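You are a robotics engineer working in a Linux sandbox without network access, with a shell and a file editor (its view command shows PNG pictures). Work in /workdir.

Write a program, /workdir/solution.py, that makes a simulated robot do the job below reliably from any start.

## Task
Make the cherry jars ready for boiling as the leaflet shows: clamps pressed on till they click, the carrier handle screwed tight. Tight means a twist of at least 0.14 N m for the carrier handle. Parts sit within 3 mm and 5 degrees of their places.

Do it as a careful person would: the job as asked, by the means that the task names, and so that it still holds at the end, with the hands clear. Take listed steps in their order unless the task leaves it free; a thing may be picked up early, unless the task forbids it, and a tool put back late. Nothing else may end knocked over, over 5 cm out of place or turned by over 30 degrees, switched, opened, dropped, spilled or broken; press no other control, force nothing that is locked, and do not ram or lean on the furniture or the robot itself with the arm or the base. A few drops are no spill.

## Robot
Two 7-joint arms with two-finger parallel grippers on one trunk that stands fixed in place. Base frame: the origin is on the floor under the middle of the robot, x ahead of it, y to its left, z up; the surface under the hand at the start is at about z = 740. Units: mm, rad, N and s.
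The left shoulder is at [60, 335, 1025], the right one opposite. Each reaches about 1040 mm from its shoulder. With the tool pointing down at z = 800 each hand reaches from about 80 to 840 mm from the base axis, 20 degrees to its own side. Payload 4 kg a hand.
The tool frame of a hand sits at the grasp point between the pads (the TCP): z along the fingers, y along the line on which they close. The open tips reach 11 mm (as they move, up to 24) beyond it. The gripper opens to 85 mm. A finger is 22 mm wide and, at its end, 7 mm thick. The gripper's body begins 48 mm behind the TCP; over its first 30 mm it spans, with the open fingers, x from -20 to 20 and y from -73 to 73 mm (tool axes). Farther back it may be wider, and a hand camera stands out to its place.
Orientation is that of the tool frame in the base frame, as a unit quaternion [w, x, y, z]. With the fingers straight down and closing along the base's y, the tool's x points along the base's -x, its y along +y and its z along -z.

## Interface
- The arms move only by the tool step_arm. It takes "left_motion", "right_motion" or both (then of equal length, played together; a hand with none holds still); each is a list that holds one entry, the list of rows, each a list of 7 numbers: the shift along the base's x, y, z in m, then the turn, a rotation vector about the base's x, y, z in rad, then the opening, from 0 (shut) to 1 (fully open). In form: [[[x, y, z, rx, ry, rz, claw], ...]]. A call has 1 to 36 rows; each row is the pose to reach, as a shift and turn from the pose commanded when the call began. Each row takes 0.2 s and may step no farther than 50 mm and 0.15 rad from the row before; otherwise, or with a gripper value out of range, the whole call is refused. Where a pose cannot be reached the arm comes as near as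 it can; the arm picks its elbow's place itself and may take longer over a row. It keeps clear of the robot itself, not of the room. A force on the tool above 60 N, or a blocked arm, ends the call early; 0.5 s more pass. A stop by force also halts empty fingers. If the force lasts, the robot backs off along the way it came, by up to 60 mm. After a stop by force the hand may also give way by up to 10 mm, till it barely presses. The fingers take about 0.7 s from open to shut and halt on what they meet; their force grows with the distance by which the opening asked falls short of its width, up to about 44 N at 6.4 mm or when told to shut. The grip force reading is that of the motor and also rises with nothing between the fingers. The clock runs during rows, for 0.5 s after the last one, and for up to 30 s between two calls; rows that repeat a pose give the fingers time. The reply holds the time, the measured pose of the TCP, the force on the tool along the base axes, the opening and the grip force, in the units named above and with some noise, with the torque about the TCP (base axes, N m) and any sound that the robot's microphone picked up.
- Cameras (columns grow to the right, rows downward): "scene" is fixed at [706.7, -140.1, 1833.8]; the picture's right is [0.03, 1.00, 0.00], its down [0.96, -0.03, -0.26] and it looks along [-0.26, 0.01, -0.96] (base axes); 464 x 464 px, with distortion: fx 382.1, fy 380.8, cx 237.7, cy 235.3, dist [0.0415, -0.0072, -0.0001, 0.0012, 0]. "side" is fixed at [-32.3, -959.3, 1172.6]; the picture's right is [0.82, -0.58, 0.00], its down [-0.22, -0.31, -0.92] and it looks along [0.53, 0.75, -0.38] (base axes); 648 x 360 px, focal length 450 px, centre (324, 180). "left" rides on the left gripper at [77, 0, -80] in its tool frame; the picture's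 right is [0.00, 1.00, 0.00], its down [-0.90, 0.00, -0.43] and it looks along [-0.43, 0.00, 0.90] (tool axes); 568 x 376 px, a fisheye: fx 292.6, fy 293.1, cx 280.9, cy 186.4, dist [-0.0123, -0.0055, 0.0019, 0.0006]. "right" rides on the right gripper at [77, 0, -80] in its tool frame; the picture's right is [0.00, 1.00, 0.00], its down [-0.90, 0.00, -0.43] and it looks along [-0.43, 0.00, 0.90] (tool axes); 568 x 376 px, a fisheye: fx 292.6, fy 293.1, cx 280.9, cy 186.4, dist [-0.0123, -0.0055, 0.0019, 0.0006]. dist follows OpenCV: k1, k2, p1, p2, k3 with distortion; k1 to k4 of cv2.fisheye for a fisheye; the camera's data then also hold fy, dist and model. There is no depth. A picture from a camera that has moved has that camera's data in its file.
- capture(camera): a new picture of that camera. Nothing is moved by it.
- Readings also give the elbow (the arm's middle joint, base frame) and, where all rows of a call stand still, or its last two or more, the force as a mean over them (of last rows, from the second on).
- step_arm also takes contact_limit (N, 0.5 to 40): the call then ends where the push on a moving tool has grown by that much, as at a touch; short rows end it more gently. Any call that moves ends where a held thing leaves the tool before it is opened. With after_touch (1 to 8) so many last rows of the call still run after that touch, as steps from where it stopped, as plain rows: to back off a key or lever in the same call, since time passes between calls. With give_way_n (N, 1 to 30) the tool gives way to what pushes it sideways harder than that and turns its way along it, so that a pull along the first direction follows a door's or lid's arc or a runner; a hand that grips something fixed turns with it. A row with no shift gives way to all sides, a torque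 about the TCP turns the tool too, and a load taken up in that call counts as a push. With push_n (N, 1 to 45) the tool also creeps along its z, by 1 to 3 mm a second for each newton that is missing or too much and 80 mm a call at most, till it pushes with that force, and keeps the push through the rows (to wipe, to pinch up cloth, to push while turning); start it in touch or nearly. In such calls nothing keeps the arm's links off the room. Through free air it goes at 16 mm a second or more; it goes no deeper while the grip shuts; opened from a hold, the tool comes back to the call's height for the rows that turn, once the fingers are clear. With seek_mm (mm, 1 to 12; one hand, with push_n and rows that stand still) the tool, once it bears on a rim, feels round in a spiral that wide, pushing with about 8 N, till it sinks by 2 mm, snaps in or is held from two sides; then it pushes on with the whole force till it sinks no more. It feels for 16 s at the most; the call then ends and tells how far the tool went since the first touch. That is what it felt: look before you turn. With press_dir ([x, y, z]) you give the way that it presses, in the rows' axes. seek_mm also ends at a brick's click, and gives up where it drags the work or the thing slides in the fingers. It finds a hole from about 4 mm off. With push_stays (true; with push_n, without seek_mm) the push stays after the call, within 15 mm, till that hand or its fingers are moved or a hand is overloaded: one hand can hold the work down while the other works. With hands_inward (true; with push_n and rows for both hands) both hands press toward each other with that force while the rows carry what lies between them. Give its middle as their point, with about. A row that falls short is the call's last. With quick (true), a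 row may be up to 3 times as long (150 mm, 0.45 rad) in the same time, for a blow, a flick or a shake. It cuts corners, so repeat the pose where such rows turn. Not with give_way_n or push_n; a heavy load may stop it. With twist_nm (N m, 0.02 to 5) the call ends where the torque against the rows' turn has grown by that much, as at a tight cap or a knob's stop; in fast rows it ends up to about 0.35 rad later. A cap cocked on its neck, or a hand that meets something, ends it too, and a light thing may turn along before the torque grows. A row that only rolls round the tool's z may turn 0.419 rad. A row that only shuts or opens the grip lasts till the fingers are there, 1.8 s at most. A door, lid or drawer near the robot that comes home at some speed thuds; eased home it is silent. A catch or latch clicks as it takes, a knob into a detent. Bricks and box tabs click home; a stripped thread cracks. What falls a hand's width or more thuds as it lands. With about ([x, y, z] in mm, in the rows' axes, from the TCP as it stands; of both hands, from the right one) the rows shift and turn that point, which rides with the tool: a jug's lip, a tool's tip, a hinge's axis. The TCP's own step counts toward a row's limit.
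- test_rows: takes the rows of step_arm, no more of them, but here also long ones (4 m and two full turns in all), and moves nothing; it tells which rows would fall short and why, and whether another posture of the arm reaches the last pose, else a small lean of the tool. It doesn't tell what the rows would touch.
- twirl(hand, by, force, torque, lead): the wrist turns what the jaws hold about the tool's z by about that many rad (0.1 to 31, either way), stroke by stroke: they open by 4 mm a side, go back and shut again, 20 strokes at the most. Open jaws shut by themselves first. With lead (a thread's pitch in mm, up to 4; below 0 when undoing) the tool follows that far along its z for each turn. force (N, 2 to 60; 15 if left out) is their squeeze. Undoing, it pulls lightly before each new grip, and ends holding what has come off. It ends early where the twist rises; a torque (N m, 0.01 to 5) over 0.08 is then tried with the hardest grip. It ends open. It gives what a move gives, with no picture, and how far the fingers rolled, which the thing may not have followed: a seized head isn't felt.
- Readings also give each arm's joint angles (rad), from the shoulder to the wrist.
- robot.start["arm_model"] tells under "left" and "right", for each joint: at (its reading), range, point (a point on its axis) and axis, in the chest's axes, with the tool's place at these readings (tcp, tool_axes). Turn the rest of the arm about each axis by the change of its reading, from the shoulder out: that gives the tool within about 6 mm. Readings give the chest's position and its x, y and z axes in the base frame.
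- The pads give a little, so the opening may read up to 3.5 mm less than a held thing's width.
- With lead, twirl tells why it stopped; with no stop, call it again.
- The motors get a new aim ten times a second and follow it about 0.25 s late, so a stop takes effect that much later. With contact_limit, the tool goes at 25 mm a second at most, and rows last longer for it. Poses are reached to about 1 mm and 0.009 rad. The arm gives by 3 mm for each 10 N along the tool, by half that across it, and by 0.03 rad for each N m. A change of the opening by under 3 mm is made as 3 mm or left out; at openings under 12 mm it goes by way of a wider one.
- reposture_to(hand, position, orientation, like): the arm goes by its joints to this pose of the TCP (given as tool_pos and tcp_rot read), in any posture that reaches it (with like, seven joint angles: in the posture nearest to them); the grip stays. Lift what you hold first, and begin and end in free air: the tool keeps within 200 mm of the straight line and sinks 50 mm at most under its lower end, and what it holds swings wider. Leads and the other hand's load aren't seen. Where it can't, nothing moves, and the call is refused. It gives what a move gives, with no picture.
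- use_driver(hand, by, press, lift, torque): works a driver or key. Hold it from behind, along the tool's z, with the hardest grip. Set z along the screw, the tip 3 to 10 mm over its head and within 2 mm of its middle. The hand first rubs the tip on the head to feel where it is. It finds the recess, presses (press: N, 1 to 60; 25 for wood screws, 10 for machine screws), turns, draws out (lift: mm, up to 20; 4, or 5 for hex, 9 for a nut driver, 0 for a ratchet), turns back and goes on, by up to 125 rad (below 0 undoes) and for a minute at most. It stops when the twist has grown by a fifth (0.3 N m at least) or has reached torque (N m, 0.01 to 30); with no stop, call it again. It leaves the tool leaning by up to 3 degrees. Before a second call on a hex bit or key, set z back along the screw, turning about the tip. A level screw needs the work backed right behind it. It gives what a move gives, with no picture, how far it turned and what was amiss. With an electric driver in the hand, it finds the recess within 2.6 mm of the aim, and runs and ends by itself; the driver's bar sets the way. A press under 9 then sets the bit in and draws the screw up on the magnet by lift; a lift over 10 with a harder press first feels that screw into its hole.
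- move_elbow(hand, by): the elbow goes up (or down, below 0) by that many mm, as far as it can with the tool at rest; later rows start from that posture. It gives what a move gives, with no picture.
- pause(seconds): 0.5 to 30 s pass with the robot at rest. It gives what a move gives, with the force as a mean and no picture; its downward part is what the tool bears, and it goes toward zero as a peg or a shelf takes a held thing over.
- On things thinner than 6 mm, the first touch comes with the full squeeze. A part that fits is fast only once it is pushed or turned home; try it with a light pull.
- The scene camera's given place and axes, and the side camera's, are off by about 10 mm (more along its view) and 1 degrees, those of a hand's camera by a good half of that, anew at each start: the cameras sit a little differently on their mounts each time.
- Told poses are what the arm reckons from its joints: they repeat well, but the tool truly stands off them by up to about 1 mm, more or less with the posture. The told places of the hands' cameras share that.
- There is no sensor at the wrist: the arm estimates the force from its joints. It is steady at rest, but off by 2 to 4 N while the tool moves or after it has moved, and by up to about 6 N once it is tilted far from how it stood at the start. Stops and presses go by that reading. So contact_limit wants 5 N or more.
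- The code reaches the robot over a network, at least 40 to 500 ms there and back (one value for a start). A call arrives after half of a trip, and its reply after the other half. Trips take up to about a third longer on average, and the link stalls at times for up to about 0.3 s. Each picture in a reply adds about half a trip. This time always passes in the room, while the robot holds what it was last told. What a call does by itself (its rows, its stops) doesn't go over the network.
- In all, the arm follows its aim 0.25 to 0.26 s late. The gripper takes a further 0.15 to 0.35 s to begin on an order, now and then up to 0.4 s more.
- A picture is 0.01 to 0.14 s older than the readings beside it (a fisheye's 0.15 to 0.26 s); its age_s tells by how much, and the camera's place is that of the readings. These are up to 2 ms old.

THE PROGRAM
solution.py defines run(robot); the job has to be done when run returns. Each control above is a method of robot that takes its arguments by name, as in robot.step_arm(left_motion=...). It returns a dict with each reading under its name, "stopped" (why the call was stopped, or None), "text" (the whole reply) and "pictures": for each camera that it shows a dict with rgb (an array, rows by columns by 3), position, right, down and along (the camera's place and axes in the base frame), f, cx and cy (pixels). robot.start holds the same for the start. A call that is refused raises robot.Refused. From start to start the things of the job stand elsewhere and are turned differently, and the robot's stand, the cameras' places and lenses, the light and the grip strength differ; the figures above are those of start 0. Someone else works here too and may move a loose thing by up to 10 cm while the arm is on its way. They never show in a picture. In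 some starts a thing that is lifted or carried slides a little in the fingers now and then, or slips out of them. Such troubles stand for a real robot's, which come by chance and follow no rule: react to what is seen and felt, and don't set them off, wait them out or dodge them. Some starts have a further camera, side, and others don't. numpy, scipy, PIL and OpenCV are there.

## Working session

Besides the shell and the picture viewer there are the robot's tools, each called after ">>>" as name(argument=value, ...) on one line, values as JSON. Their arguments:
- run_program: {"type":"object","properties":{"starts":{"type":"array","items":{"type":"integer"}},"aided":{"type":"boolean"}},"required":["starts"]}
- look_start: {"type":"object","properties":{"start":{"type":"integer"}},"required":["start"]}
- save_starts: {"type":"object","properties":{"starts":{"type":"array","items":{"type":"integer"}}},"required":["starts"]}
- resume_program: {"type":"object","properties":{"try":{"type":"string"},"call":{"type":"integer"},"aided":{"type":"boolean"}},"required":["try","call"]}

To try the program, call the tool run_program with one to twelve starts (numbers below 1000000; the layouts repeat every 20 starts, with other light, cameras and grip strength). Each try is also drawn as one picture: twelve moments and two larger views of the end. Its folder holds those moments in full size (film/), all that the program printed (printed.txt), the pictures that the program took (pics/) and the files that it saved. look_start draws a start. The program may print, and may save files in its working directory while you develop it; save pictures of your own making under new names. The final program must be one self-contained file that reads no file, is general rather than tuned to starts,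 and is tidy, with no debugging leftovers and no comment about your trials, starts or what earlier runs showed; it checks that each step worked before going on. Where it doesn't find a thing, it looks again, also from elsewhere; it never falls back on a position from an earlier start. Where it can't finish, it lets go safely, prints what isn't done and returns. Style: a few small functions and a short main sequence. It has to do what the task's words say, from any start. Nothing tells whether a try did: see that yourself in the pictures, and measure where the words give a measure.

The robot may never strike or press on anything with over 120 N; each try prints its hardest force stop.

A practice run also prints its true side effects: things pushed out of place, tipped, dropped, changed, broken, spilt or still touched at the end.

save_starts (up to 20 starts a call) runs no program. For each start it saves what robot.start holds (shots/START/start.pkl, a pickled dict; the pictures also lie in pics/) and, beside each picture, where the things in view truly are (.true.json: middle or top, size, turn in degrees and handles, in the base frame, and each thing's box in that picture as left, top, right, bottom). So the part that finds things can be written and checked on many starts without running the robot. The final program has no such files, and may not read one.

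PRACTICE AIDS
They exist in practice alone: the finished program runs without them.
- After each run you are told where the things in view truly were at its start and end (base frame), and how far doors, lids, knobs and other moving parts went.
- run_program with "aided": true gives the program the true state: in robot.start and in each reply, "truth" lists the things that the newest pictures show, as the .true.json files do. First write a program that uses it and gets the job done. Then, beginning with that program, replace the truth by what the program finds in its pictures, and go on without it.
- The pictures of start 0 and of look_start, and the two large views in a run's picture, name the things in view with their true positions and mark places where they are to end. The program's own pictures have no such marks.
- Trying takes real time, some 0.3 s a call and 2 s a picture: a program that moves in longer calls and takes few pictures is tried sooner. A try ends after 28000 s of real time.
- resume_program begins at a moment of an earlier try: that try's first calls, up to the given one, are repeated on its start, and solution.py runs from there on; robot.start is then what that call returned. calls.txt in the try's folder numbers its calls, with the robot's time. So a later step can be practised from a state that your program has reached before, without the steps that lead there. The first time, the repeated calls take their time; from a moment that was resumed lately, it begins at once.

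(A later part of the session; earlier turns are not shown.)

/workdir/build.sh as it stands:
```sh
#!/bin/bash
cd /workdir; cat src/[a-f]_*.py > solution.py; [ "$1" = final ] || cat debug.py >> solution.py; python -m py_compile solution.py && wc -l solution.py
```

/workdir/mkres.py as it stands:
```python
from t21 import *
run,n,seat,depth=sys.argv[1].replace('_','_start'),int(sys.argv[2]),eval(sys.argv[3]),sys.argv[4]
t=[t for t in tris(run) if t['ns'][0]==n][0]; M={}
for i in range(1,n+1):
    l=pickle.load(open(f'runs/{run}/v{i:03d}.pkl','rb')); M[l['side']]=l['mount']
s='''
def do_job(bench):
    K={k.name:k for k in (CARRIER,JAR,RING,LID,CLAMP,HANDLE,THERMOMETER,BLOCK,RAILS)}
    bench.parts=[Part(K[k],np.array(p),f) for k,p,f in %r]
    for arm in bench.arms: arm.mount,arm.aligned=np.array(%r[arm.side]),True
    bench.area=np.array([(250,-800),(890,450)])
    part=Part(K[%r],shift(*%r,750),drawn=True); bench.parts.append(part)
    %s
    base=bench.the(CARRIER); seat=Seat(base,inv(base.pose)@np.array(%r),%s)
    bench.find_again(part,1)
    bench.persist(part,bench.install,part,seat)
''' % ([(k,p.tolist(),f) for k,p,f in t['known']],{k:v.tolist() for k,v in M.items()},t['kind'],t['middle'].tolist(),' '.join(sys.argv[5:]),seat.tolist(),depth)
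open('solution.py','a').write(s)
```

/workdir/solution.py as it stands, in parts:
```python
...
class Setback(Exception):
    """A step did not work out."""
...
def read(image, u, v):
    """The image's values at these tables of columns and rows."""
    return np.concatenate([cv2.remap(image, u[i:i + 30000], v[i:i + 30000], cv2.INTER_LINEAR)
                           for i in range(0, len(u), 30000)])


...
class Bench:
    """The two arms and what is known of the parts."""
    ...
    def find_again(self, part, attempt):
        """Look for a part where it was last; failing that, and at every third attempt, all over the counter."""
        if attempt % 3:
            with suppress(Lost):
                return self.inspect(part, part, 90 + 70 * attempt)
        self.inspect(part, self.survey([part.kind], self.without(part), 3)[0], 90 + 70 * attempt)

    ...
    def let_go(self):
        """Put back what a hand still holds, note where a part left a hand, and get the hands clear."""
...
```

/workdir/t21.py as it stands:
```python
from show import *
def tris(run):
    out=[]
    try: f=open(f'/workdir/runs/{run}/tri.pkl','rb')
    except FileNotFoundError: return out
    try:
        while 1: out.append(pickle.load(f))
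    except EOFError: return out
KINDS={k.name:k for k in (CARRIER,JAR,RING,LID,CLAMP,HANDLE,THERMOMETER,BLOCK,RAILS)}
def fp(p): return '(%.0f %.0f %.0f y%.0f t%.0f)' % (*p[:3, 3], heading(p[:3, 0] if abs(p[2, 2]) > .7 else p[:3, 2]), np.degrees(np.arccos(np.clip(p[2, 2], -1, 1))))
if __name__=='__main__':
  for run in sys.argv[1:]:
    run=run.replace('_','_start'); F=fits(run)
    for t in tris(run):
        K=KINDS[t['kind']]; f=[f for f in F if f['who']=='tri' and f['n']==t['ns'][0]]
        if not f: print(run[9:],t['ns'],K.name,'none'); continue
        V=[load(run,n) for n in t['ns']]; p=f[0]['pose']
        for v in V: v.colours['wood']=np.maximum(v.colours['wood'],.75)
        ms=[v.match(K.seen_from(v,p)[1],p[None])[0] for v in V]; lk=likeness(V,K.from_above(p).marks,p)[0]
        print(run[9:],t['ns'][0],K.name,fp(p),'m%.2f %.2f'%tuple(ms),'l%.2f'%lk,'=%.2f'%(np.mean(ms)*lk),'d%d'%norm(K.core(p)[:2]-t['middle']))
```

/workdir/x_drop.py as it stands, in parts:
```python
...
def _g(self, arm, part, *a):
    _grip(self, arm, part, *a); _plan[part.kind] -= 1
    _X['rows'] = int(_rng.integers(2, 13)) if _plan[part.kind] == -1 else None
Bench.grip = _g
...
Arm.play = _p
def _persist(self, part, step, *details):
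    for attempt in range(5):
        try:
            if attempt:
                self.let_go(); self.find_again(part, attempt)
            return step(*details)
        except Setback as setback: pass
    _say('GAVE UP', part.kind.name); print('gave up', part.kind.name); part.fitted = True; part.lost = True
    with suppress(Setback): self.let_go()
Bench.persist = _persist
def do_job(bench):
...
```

>>> resume_program(try="027_start17", call=293)

```text
start 17: the program ran to its end; ended at 628 s after 52 calls; force stops 0; side effects: none; picture: runs/029_start17/film.png
truly, at the start (base frame, mm): jar carrier middle [461.0, -256.0, 754.0], turned -101.0 degrees; cherry jar middle [641.0, -276.0, 781.0], turned -104.0 degrees; rubber ring middle [382.0, -495.0, 763.0], turned -83.0 degrees; glass lid middle [289.0, -191.0, 745.0], turned -86.0 degrees; cherry jar middle [660.0, -169.0, 781.0], turned -95.0 degrees; rubber ring middle [393.0, -585.0, 763.0], turned -83.0 degrees; glass lid middle [328.0, 233.0, 745.0], turned 134.0 degrees; cherry jar middle [503.0, 244.0, 781.0], turned -53.0 degrees; rubber ring middle [404.0, -674.0, 763.0], turned -83.0 degrees; glass lid middle [627.0, 128.0, 745.0], turned -159.0 degrees; thermometer middle [544.0, -520.0, 798.0], turned -101.0 degrees; spring clamp middle [596.0, -28.0, 747.0], turned -56.0 degrees; spring clamp middle [379.0, 24.0, 747.0], turned -121.0 degrees; spring clamp middle [425.0, 119.0, 747.0], turned -145.0 degrees; carrier handle middle [753.0, -339.0, 753.0], turned -133.0 degrees; leaflet middle [794.0, 101.0, 873.0], turned -91.0 degrees
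truly, at the end (base frame, mm): jar carrier middle [461.0, -256.0, 754.0], turned -101.0 degrees; cherry jar middle [634.0, -223.0, 768.0], turned -35.0 degrees; rubber ring middle [422.0, -309.0, 827.0], turned 19.0 degrees; glass lid middle [289.0, -191.0, 745.0], turned -86.0 degrees; cherry jar middle [420.0, -304.0, 791.0], turned -133.0 degrees; rubber ring middle [393.0, -585.0, 763.0], turned -83.0 degrees; glass lid middle [328.0, 233.0, 745.0], turned 134.0 degrees; cherry jar middle [524.0, -267.0, 791.0], turned -72.0 degrees; rubber ring middle [404.0, -674.0, 763.0], turned -83.0 degrees; glass lid middle [627.0, 128.0, 745.0], turned -159.0 degrees; thermometer middle [544.0, -520.0, 798.0], turned -101.0 degrees; spring clamp middle [596.0, -28.0, 747.0], turned -56.0 degrees; spring clamp middle [379.0, 24.0, 747.0], turned -121.0 degrees; spring clamp middle [425.0, 119.0, 747.0], turned -145.0 degrees; carrier handle middle [753.0, -339.0, 753.0], turned -133.0 degrees; holder block middle [552.0, -481.0, 757.0], turned -101.0 degrees
Setback: the fingers did not close on the ring.
The jars are ready for boiling.
```

```bash
cd /workdir; sed -i 's/_rng.integers(2, 13)/_rng.integers(2, 7)/' x_drop.py; python - <<'EOF'
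s=open('/workdir/x_drop.py').read()
s=s[:s.index('def _persist')]+'''def _persist(self, part, step, *details):
    for attempt in range(5):
        try:
            if attempt:
                self.let_go(); self.find_again(part, attempt)
            return step(*details)
        except Setback as setback: pass
    raise Setback('GAVE UP ' + part.kind.name)
Bench.persist = _persist
'''
open('/workdir/x_drop.py','w').write(s)
EOF
./build.sh; cat x_drop.py >> solution.py; python -m py_compile solution.py; rm -rf src_030; cp -r src src_030
```

```text
1285 solution.py
```

>>> run_program(starts=[0,3,5,8,11,15,18,19])

```text
start 0: the program ran to its end; ended at 2001 s after 906 calls; force stops 0; side effects: none; picture: runs/030_start0/film.png
truly, at the start (base frame, mm): jar carrier middle [454.0, -205.0, 754.0], turned 21.0 degrees; cherry jar middle [532.0, 22.0, 781.0], turned 64.0 degrees; rubber ring middle [310.0, -451.0, 763.0], turned -75.0 degrees; glass lid middle [590.0, 245.0, 745.0], turned -19.0 degrees; cherry jar middle [654.0, -105.0, 781.0], turned 173.0 degrees; rubber ring middle [333.0, -538.0, 763.0], turned -75.0 degrees; glass lid middle [631.0, 8.0, 745.0], turned -151.0 degrees; cherry jar middle [664.0, 116.0, 781.0], turned -96.0 degrees; rubber ring middle [356.0, -625.0, 763.0], turned -75.0 degrees; glass lid middle [395.0, 57.0, 745.0], turned -76.0 degrees; thermometer middle [569.0, -533.0, 798.0], turned -116.0 degrees; spring clamp middle [252.0, -136.0, 747.0], turned -115.0 degrees; spring clamp middle [319.0, 108.0, 747.0], turned -79.0 degrees; spring clamp middle [430.0, 187.0, 747.0], turned -78.0 degrees; carrier handle middle [706.0, -334.0, 754.0], turned 28.0 degrees; leaflet middle [840.0, -9.0, 873.0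], turned -99.0 degrees
truly, at the end (base frame, mm): jar carrier middle [454.0, -205.0, 754.0], turned 21.0 degrees; cherry jar middle [432.0, -146.0, 791.0], turned -8.0 degrees; rubber ring middle [430.0, -141.0, 827.0], turned -158.0 degrees; glass lid middle [518.0, -213.0, 834.0], turned -6.0 degrees; cherry jar middle [414.0, -255.0, 791.0], turned 100.0 degrees; rubber ring middle [416.0, -260.0, 827.0], turned 21.0 degrees; glass lid middle [414.0, -255.0, 834.0], turned -32.0 degrees; cherry jar middle [518.0, -214.0, 791.0], turned -59.0 degrees; rubber ring middle [520.0, -218.0, 827.0], turned 25.0 degrees; glass lid middle [431.0, -145.0, 834.0], turned -95.0 degrees; thermometer middle [454.0, -205.0, 883.0], turned -155.0 degrees; spring clamp middle [432.0, -146.0, 835.0], turned -159.0 degrees; spring clamp middle [414.0, -255.0, 835.0], turned 21.0 degrees; spring clamp middle [518.0, -214.0, 835.0], turned 23.0 degrees; carrier handle middle [454.0, -205.0, 818.0], turned 34.0 degrees; holder block middle [586.0, -497.0, 757.0], turned -117.0 degrees
The jars are ready for boiling.

start 3: the program ran to its end; ended at 682 s after 413 calls; force stops 0; side effects: none; picture: runs/030_start3/film.png
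truly, at the start (base frame, mm): jar carrier middle [500.0, -285.0, 754.0], turned 86.0 degrees; cherry jar middle [576.0, -86.0, 781.0], turned 102.0 degrees; rubber ring middle [383.0, -488.0, 763.0], turned -94.0 degrees; glass lid middle [271.0, -45.0, 745.0], turned -30.0 degrees; cherry jar middle [500.0, 27.0, 781.0], turned 105.0 degrees; rubber ring middle [377.0, -578.0, 763.0], turned -94.0 degrees; glass lid middle [447.0, -93.0, 745.0], turned -122.0 degrees; cherry jar middle [525.0, 153.0, 781.0], turned 174.0 degrees; rubber ring middle [372.0, -668.0, 763.0], turned -94.0 degrees; glass lid middle [344.0, 162.0, 745.0], turned 1.0 degrees; thermometer middle [528.0, -600.0, 798.0], turned -71.0 degrees; spring clamp middle [281.0, -304.0, 747.0], turned 172.0 degrees; spring clamp middle [387.0, 55.0, 747.0], turned -47.0 degrees; spring clamp middle [340.0, -135.0, 747.0], turned -176.0 degrees; carrier handle middle [598.0, -435.0, 754.0], turned -118.0 degrees; holder block middle [515.0, -562.0, 757.0], turned -71.0 degrees
truly, at the end (base frame, mm): jar carrier middle [500.0, -285.0, 754.0], turned 86.0 degrees; cherry jar middle [529.0, -342.0, 791.0], turned -142.0 degrees; rubber ring middle [531.0, -347.0, 827.0], turned 27.0 degrees; glass lid middle [535.0, -232.0, 834.0], turned 44.0 degrees; cherry jar middle [536.0, -231.0, 791.0], turned -154.0 degrees; rubber ring middle [533.0, -227.0, 827.0], turned -154.0 degrees; glass lid middle [528.0, -342.0, 834.0], turned -110.0 degrees; cherry jar middle [437.0, -281.0, 791.0], turned 35.0 degrees; rubber ring middle [434.0, -276.0, 827.0], turned -153.0 degrees; glass lid middle [437.0, -280.0, 834.0], turned -161.0 degrees; thermometer middle [528.0, -600.0, 798.0], turned -71.0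 degrees; spring clamp middle [292.0, -189.0, 759.0], turned -110.0 degrees; spring clamp middle [387.0, 55.0, 747.0], turned -47.0 degrees; spring clamp middle [330.0, -146.0, 747.0], turned 178.0 degrees; carrier handle middle [598.0, -435.0, 754.0], turned -118.0 degrees; ring board middle [383.0, -578.0, 751.0], turned -94.0 degrees
Given up: GAVE UP clamp. Not in place: clamp, clamp, handle, clamp, thermometer.

start 5: the program ran to its end; ended at 1048 s after 654 calls; force stops 0; side effects: none; picture: runs/030_start5/film.png
truly, at the start (base frame, mm): jar carrier middle [490.0, -220.0, 754.0], turned -90.0 degrees; cherry jar middle [504.0, -40.0, 781.0], turned 117.0 degrees; rubber ring middle [402.0, -437.0, 763.0], turned -109.0 degrees; glass lid middle [324.0, -288.0, 745.0], turned 179.0 degrees; cherry jar middle [608.0, 256.0, 781.0], turned -83.0 degrees; rubber ring middle [373.0, -522.0, 763.0], turned -109.0 degrees; glass lid middle [319.0, -118.0, 745.0], turned 10.0 degrees; cherry jar middle [635.0, -27.0, 781.0], turned -103.0 degrees; rubber ring middle [344.0, -607.0, 763.0], turned -109.0 degrees; glass lid middle [352.0, 31.0, 745.0], turned -151.0 degrees; thermometer middle [570.0, -490.0, 798.0], turned -116.0 degrees; spring clamp middle [354.0, 130.0, 747.0], turned 108.0 degrees; spring clamp middle [563.0, 137.0, 747.0], turned 111.0 degrees; spring clamp middle [464.0, 242.0, 747.0], turned 152.0 degrees; carrier handle middle [652.0, -172.0, 754.0], turned -131.0 degrees; holder block middle [588.0, -454.0, 757.0], turned -116.0 degrees
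truly, at the end (base frame, mm): jar carrier middle [490.0, -220.0, 754.0], turned -90.0 degrees; cherry jar middle [459.0, -164.0, 791.0], turned -150.0 degrees; rubber ring middle [456.0, -160.0, 827.0], turned -150.0 degrees; glass lid middle [346.0, -289.0, 745.0], turned -26.0 degrees; cherry jar middle [554.0, -219.0, 791.0], turned 66.0 degrees; rubber ring middle [463.0, -280.0, 827.0], turned 29.0 degrees; glass lid middle [459.0, -164.0, 834.0], turned 152.0 degrees; cherry jar middle [459.0, -275.0, 791.0], turned 149.0 degrees; rubber ring middle [557.0, -224.0, 827.0], turned 31.0 degrees; glass lid middle [352.0, 31.0, 745.0], turned -151.0 degrees; thermometer middle [570.0, -490.0, 798.0], turned -116.0 degrees; spring clamp middle [354.0, 130.0, 747.0], turned 108.0 degrees; spring clamp middle [563.0, 137.0, 747.0], turned 111.0 degrees; spring clamp middle [464.0, 242.0, 747.0], turned 152.0 degrees; carrier handle middle [652.0, -172.0, 754.0], turned -131.0 degrees; ring board middle [378.0, -524.0, 751.0], turned -109.0 degrees
Given up: GAVE UP lid. Not in place: lid, lid, clamp, clamp, clamp, handle, thermometer.

start 8: the program ran to its end; ended at 1229 s after 584 calls; force stops 0; side effects: none; picture: runs/030_start8/film.png
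truly, at the start (base frame, mm): jar carrier middle [727.0, -284.0, 754.0], turned 8.0 degrees; cherry jar middle [523.0, -4.0, 781.0], turned 144.0 degrees; rubber ring middle [610.0, -491.0, 763.0], turned -96.0 degrees; glass lid middle [448.0, -299.0, 745.0], turned 106.0 degrees; cherry jar middle [653.0, 43.0, 781.0], turned -143.0 degrees; rubber ring middle [600.0, -580.0, 763.0], turned -96.0 degrees; glass lid middle [465.0, -137.0, 745.0], turned 139.0 degrees; cherry jar middle [556.0, -194.0, 781.0], turned -173.0 degrees; rubber ring middle [590.0, -670.0, 763.0], turned -96.0 degrees; glass lid middle [470.0, 268.0, 745.0], turned -74.0 degrees; thermometer middle [770.0, -614.0, 798.0], turned -77.0 degrees; spring clamp middle [456.0, -411.0, 747.0], turned -72.0 degrees; spring clamp middle [569.0, -114.0, 747.0], turned -2.0 degrees; spring clamp middle [731.0, 164.0, 747.0], turned 129.0 degrees; carrier handle middle [489.0, -559.0, 753.0], turned -178.0 degrees; ring board middle [605.0, -581.0, 751.0], turned -96.0 degrees
truly, at the end (base frame, mm): jar carrier middle [727.0, -284.0, 754.0], turned 8.0 degrees; cherry jar middle [676.0, -323.0, 791.0], turned -114.0 degrees; rubber ring middle [792.0, -309.0, 827.0], turned 66.0 degrees; glass lid middle [788.0, -308.0, 834.0], turned -152.0 degrees; cherry jar middle [719.0, -221.0, 791.0], turned -147.0 degrees; rubber ring middle [714.0, -219.0, 827.0], turned -113.0 degrees; glass lid middle [719.0, -221.0, 834.0], turned -165.0 degrees; cherry jar middle [787.0, -308.0, 791.0], turned 20.0 degrees; rubber ring middle [671.0, -321.0, 827.0], turned -112.0 degrees; glass lid middle [676.0, -322.0, 834.0], turned 43.0 degrees; thermometer middle [727.0, -284.0, 883.0], turned -25.0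 degrees; spring clamp middle [719.0, -221.0, 835.0], turned -113.0 degrees; spring clamp middle [787.0, -308.0, 835.0], turned 67.0 degrees; spring clamp middle [676.0, -323.0, 835.0], turned 68.0 degrees; carrier handle middle [727.0, -284.0, 818.0], turned -33.0 degrees; holder block middle [761.0, -575.0, 757.0], turned -76.0 degrees
The jars are ready for boiling.

start 11: the program ran to its end; ended at 1393 s after 679 calls; force stops 0; side effects: none; picture: runs/030_start11/film.png
truly, at the start (base frame, mm): jar carrier middle [414.0, -240.0, 754.0], turned 179.0 degrees; cherry jar middle [668.0, -65.0, 781.0], turned 79.0 degrees; rubber ring middle [386.0, -492.0, 763.0], turned -67.0 degrees; glass lid middle [418.0, -53.0, 745.0], turned -6.0 degrees; cherry jar middle [528.0, -12.0, 781.0], turned -92.0 degrees; rubber ring middle [421.0, -575.0, 763.0], turned -67.0 degrees; glass lid middle [426.0, 78.0, 745.0], turned 53.0 degrees; cherry jar middle [580.0, 122.0, 781.0], turned 14.0 degrees; rubber ring middle [457.0, -657.0, 763.0], turned -67.0 degrees; glass lid middle [314.0, 258.0, 745.0], turned 119.0 degrees; thermometer middle [646.0, -512.0, 798.0], turned -76.0 degrees; spring clamp middle [300.0, -64.0, 747.0], turned -153.0 degrees; spring clamp middle [325.0, 123.0, 747.0], turned -63.0 degrees; spring clamp middle [561.0, 211.0, 747.0], turned 97.0 degrees; carrier handle middle [651.0, -261.0, 754.0], turned 134.0 degrees; holder block middle [636.0, -474.0, 757.0], turned -76.0 degrees
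truly, at the end (base frame, mm): jar carrier middle [413.0, -240.0, 754.0], turned 179.0 degrees; cherry jar middle [470.0, -210.0, 791.0], turned 93.0 degrees; rubber ring middle [412.0, -308.0, 827.0], turned -1.0 degrees; glass lid middle [412.0, -303.0, 834.0], turned 71.0 degrees; cherry jar middle [412.0, -303.0, 791.0], turned -4.0 degrees; rubber ring middle [470.0, -205.0, 827.0], turned 178.0 degrees; glass lid middle [470.0, -210.0, 834.0], turned 174.0 degrees; cherry jar middle [358.0, -206.0, 791.0], turned 106.0 degrees; rubber ring middle [357.0, -201.0, 827.0], turned 179.0 degrees; glass lid middle [357.0, -206.0, 834.0], turned 22.0 degrees; thermometer middle [413.0, -239.0, 883.0], turned -22.0 degrees; spring clamp middle [412.0, -303.0, 835.0], turned 178.0 degrees; spring clamp middle [470.0, -210.0, 835.0], turned 178.0 degrees; spring clamp middle [358.0, -206.0, 835.0], turned -1.0 degrees; carrier handle middle [413.0, -240.0, 818.0], turned 149.0 degrees; holder block middle [636.0, -474.0, 757.0], turned -76.0 degrees
The jars are ready for boiling.

start 15: the program ran to its end; ended at 1046 s after 562 calls; force stops 0; side effects: none; picture: runs/030_start15/film.png
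truly, at the start (base frame, mm): jar carrier middle [526.0, -287.0, 754.0], turned 81.0 degrees; cherry jar middle [418.0, 95.0, 781.0], turned -144.0 degrees; rubber ring middle [337.0, -495.0, 763.0], turned -75.0 degrees; glass lid middle [623.0, 116.0, 745.0], turned -5.0 degrees; cherry jar middle [548.0, -100.0, 781.0], turned -47.0 degrees; rubber ring middle [361.0, -582.0, 763.0], turned -75.0 degrees; glass lid middle [626.0, 1.0, 745.0], turned -17.0 degrees; cherry jar middle [472.0, 227.0, 781.0], turned 145.0 degrees; rubber ring middle [385.0, -668.0, 763.0], turned -75.0 degrees; glass lid middle [340.0, -115.0, 745.0], turned -168.0 degrees; thermometer middle [609.0, -611.0, 798.0], turned -86.0 degrees; spring clamp middle [363.0, -205.0, 747.0], turned 99.0 degrees; spring clamp middle [446.0, -116.0, 747.0], turned 165.0 degrees; spring clamp middle [371.0, 223.0, 747.0], turned -32.0 degrees; carrier handle middle [297.0, -336.0, 754.0], turned -135.0 degrees; holder block middle [606.0, -571.0, 757.0], turned -86.0 degrees
truly, at the end (base frame, mm): jar carrier middle [526.0, -287.0, 754.0], turned 81.0 degrees; cherry jar middle [567.0, -237.0, 791.0], turned 12.0 degrees; rubber ring middle [550.0, -352.0, 827.0], turned 21.0 degrees; glass lid middle [464.0, -278.0, 834.0], turned 64.0 degrees; cherry jar middle [548.0, -347.0, 791.0], turned 156.0 degrees; rubber ring middle [565.0, -232.0, 827.0], turned -160.0 degrees; glass lid middle [567.0, -238.0, 834.0], turned -173.0 degrees; cherry jar middle [463.0, -278.0, 791.0], turned -72.0 degrees; rubber ring middle [462.0, -273.0, 827.0], turned -159.0 degrees; glass lid middle [549.0, -346.0, 834.0], turned -10.0 degrees; thermometer middle [609.0, -611.0, 798.0], turned -86.0 degrees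; spring clamp middle [524.0, -250.0, 759.0], turned -88.0 degrees; spring clamp middle [548.0, -347.0, 835.0], turned -159.0 degrees; spring clamp middle [371.0, 223.0, 747.0], turned -32.0 degrees; carrier handle middle [297.0, -336.0, 754.0], turned -135.0 degrees; ring board middle [367.0, -581.0, 751.0], turned -75.0 degrees
Given up: GAVE UP clamp. Not in place: clamp, handle, clamp, thermometer.

start 18: the program ran to its end; ended at 1442 s after 647 calls; force stops 0; side effects: none; picture: runs/030_start18/film.png
truly, at the start (base frame, mm): jar carrier middle [632.0, -213.0, 754.0], turned -163.0 degrees; cherry jar middle [706.0, -25.0, 781.0], turned -121.0 degrees; rubber ring middle [501.0, -458.0, 763.0], turned -104.0 degrees; glass lid middle [467.0, 4.0, 745.0], turned -90.0 degrees; cherry jar middle [612.0, -14.0, 781.0], turned -83.0 degrees; rubber ring middle [479.0, -545.0, 763.0], turned -104.0 degrees; glass lid middle [495.0, 211.0, 745.0], turned 84.0 degrees; cherry jar middle [712.0, 217.0, 781.0], turned 135.0 degrees; rubber ring middle [457.0, -632.0, 763.0], turned -104.0 degrees; glass lid middle [498.0, 102.0, 745.0], turned -117.0 degrees; thermometer middle [654.0, -540.0, 798.0], turned -97.0 degrees; spring clamp middle [421.0, -78.0, 747.0], turned 26.0 degrees; spring clamp middle [388.0, 78.0, 747.0], turned 115.0 degrees; spring clamp middle [621.0, 78.0, 747.0], turned 163.0 degrees; carrier handle middle [775.0, -430.0, 754.0], turned 0.0 degrees; holder block middle [659.0, -500.0, 757.0], turned -97.0 degrees
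truly, at the end (base frame, mm): jar carrier middle [632.0, -213.0, 754.0], turned -163.0 degrees; cherry jar middle [651.0, -275.0, 791.0], turned -71.0 degrees; rubber ring middle [652.0, -279.0, 827.0], turned 18.0 degrees; glass lid middle [650.0, -275.0, 834.0], turned 96.0 degrees; cherry jar middle [674.0, -166.0, 791.0], turned 15.0 degrees; rubber ring middle [672.0, -161.0, 827.0], turned -163.0 degrees; glass lid middle [568.0, -198.0, 834.0], turned 134.0 degrees; cherry jar middle [569.0, -199.0, 791.0], turned 54.0 degrees; rubber ring middle [566.0, -193.0, 827.0], turned -163.0 degrees; glass lid middle [673.0, -166.0, 834.0], turned -119.0 degrees; thermometer middle [632.0, -212.0, 883.0], turned -111.0 degrees; spring clamp middle [651.0, -275.0, 835.0], turned 17.0 degrees; spring clamp middle [569.0, -199.0, 835.0], turned 18.0 degrees; spring clamp middle [674.0, -166.0, 835.0], turned -164.0 degrees; carrier handle middle [632.0, -213.0, 818.0], turned -140.0 degrees; holder block middle [658.0, -500.0, 757.0], turned -97.0 degrees
The jars are ready for boiling.

start 19: the program ran to its end; ended at 1123 s after 644 calls; force stops 0; side effects: pre bow1 on the floor; picture: runs/030_start19/film.png
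truly, at the start (base frame, mm): jar carrier middle [509.0, -176.0, 754.0], turned -96.0 degrees; cherry jar middle [481.0, -10.0, 781.0], turned 85.0 degrees; rubber ring middle [483.0, -379.0, 763.0], turned -108.0 degrees; glass lid middle [644.0, 25.0, 745.0], turned -157.0 degrees; cherry jar middle [515.0, 130.0, 781.0], turned 54.0 degrees; rubber ring middle [455.0, -465.0, 763.0], turned -108.0 degrees; glass lid middle [322.0, -169.0, 745.0], turned 73.0 degrees; cherry jar middle [678.0, 136.0, 781.0], turned -137.0 degrees; rubber ring middle [428.0, -550.0, 763.0], turned -108.0 degrees; glass lid middle [394.0, 124.0, 745.0], turned -23.0 degrees; thermometer middle [627.0, -441.0, 798.0], turned -89.0 degrees; spring clamp middle [326.0, -51.0, 747.0], turned -74.0 degrees; spring clamp middle [276.0, 47.0, 747.0], turned 51.0 degrees; spring clamp middle [393.0, 218.0, 747.0], turned 5.0 degrees; carrier handle middle [311.0, -311.0, 754.0], turned 174.0 degrees; holder block middle [626.0, -401.0, 757.0], turned -89.0 degrees
truly, at the end (base frame, mm): jar carrier middle [509.0, -176.0, 754.0], turned -96.0 degrees; cherry jar middle [484.0, -118.0, 791.0], turned 169.0 degrees; rubber ring middle [481.0, -113.0, 827.0], turned -156.0 degrees; glass lid middle [471.0, -228.0, 834.0], turned 64.0 degrees; cherry jar middle [472.0, -227.0, 791.0], turned -40.0 degrees; rubber ring middle [473.0, -232.0, 827.0], turned 23.0 degrees; glass lid middle [484.0, -117.0, 834.0], turned -45.0 degrees; cherry jar middle [573.0, -183.0, 791.0], turned 156.0 degrees; rubber ring middle [574.0, -187.0, 827.0], turned 24.0 degrees; glass lid middle [572.0, -183.0, 834.0], turned 33.0 degrees; thermometer middle [627.0, -441.0, 798.0], turned -89.0 degrees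; spring clamp middle [879.0, -185.0, 7.0], turned 66.0 degrees; spring clamp middle [276.0, 47.0, 747.0], turned 51.0 degrees; spring clamp middle [393.0, 218.0, 747.0], turned 5.0 degrees; carrier handle middle [311.0, -311.0, 754.0], turned 174.0 degrees; ring board middle [461.0, -466.0, 751.0], turned -108.0 degrees
Given up: GAVE UP clamp. Not in place: clamp, clamp, clamp, handle, thermometer.
```

```bash
cd /workdir; ls; wc -l src/*.py
```

```text
__pycache__
base.py
build.sh
cal0.py
calall.py
colstat.py
data.py
datarun.py
debug.py
dev.py
dr.py
dv.py
ed.py
fix006.npy
lg.sh
lib0.py
main.py
mkres.py
mont.py
mounts.pkl
mounts2.pkl
o1
o2
pics
runs
shots
show.py
solution.py
src
src_017
src_018b
src_020
src_021
src_023
src_025
src_030
st.py
start0
t1.py
t10.py
t11.py
t12.py
t13.py
t14.py
t15.py
t16.py
t17.py
t18.py
t19.py
t2.py
t20.py
t21.py
t22.py
t23.py
t24.py
t25.py
t26.py
t27.py
t28.py
t29.py
t3.py
t30.py
t31.py
t32.py
t33.py
t34.py
t35.py
t36.py
t37.py
t38.py
t39.py
t4.py
t40.py
t41.py
t42.py
t43.py
t5.py
t6.py
t7.py
t8.py
t9.py
v
x_drop.py
x_ring.py
zoom.py
   83 src/a_geo.py
  208 src/b_arm.py
  131 src/c_view.py
  323 src/d_kinds.py
   93 src/e_bench.py
  368 src/f_job.py
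 1206 total
```

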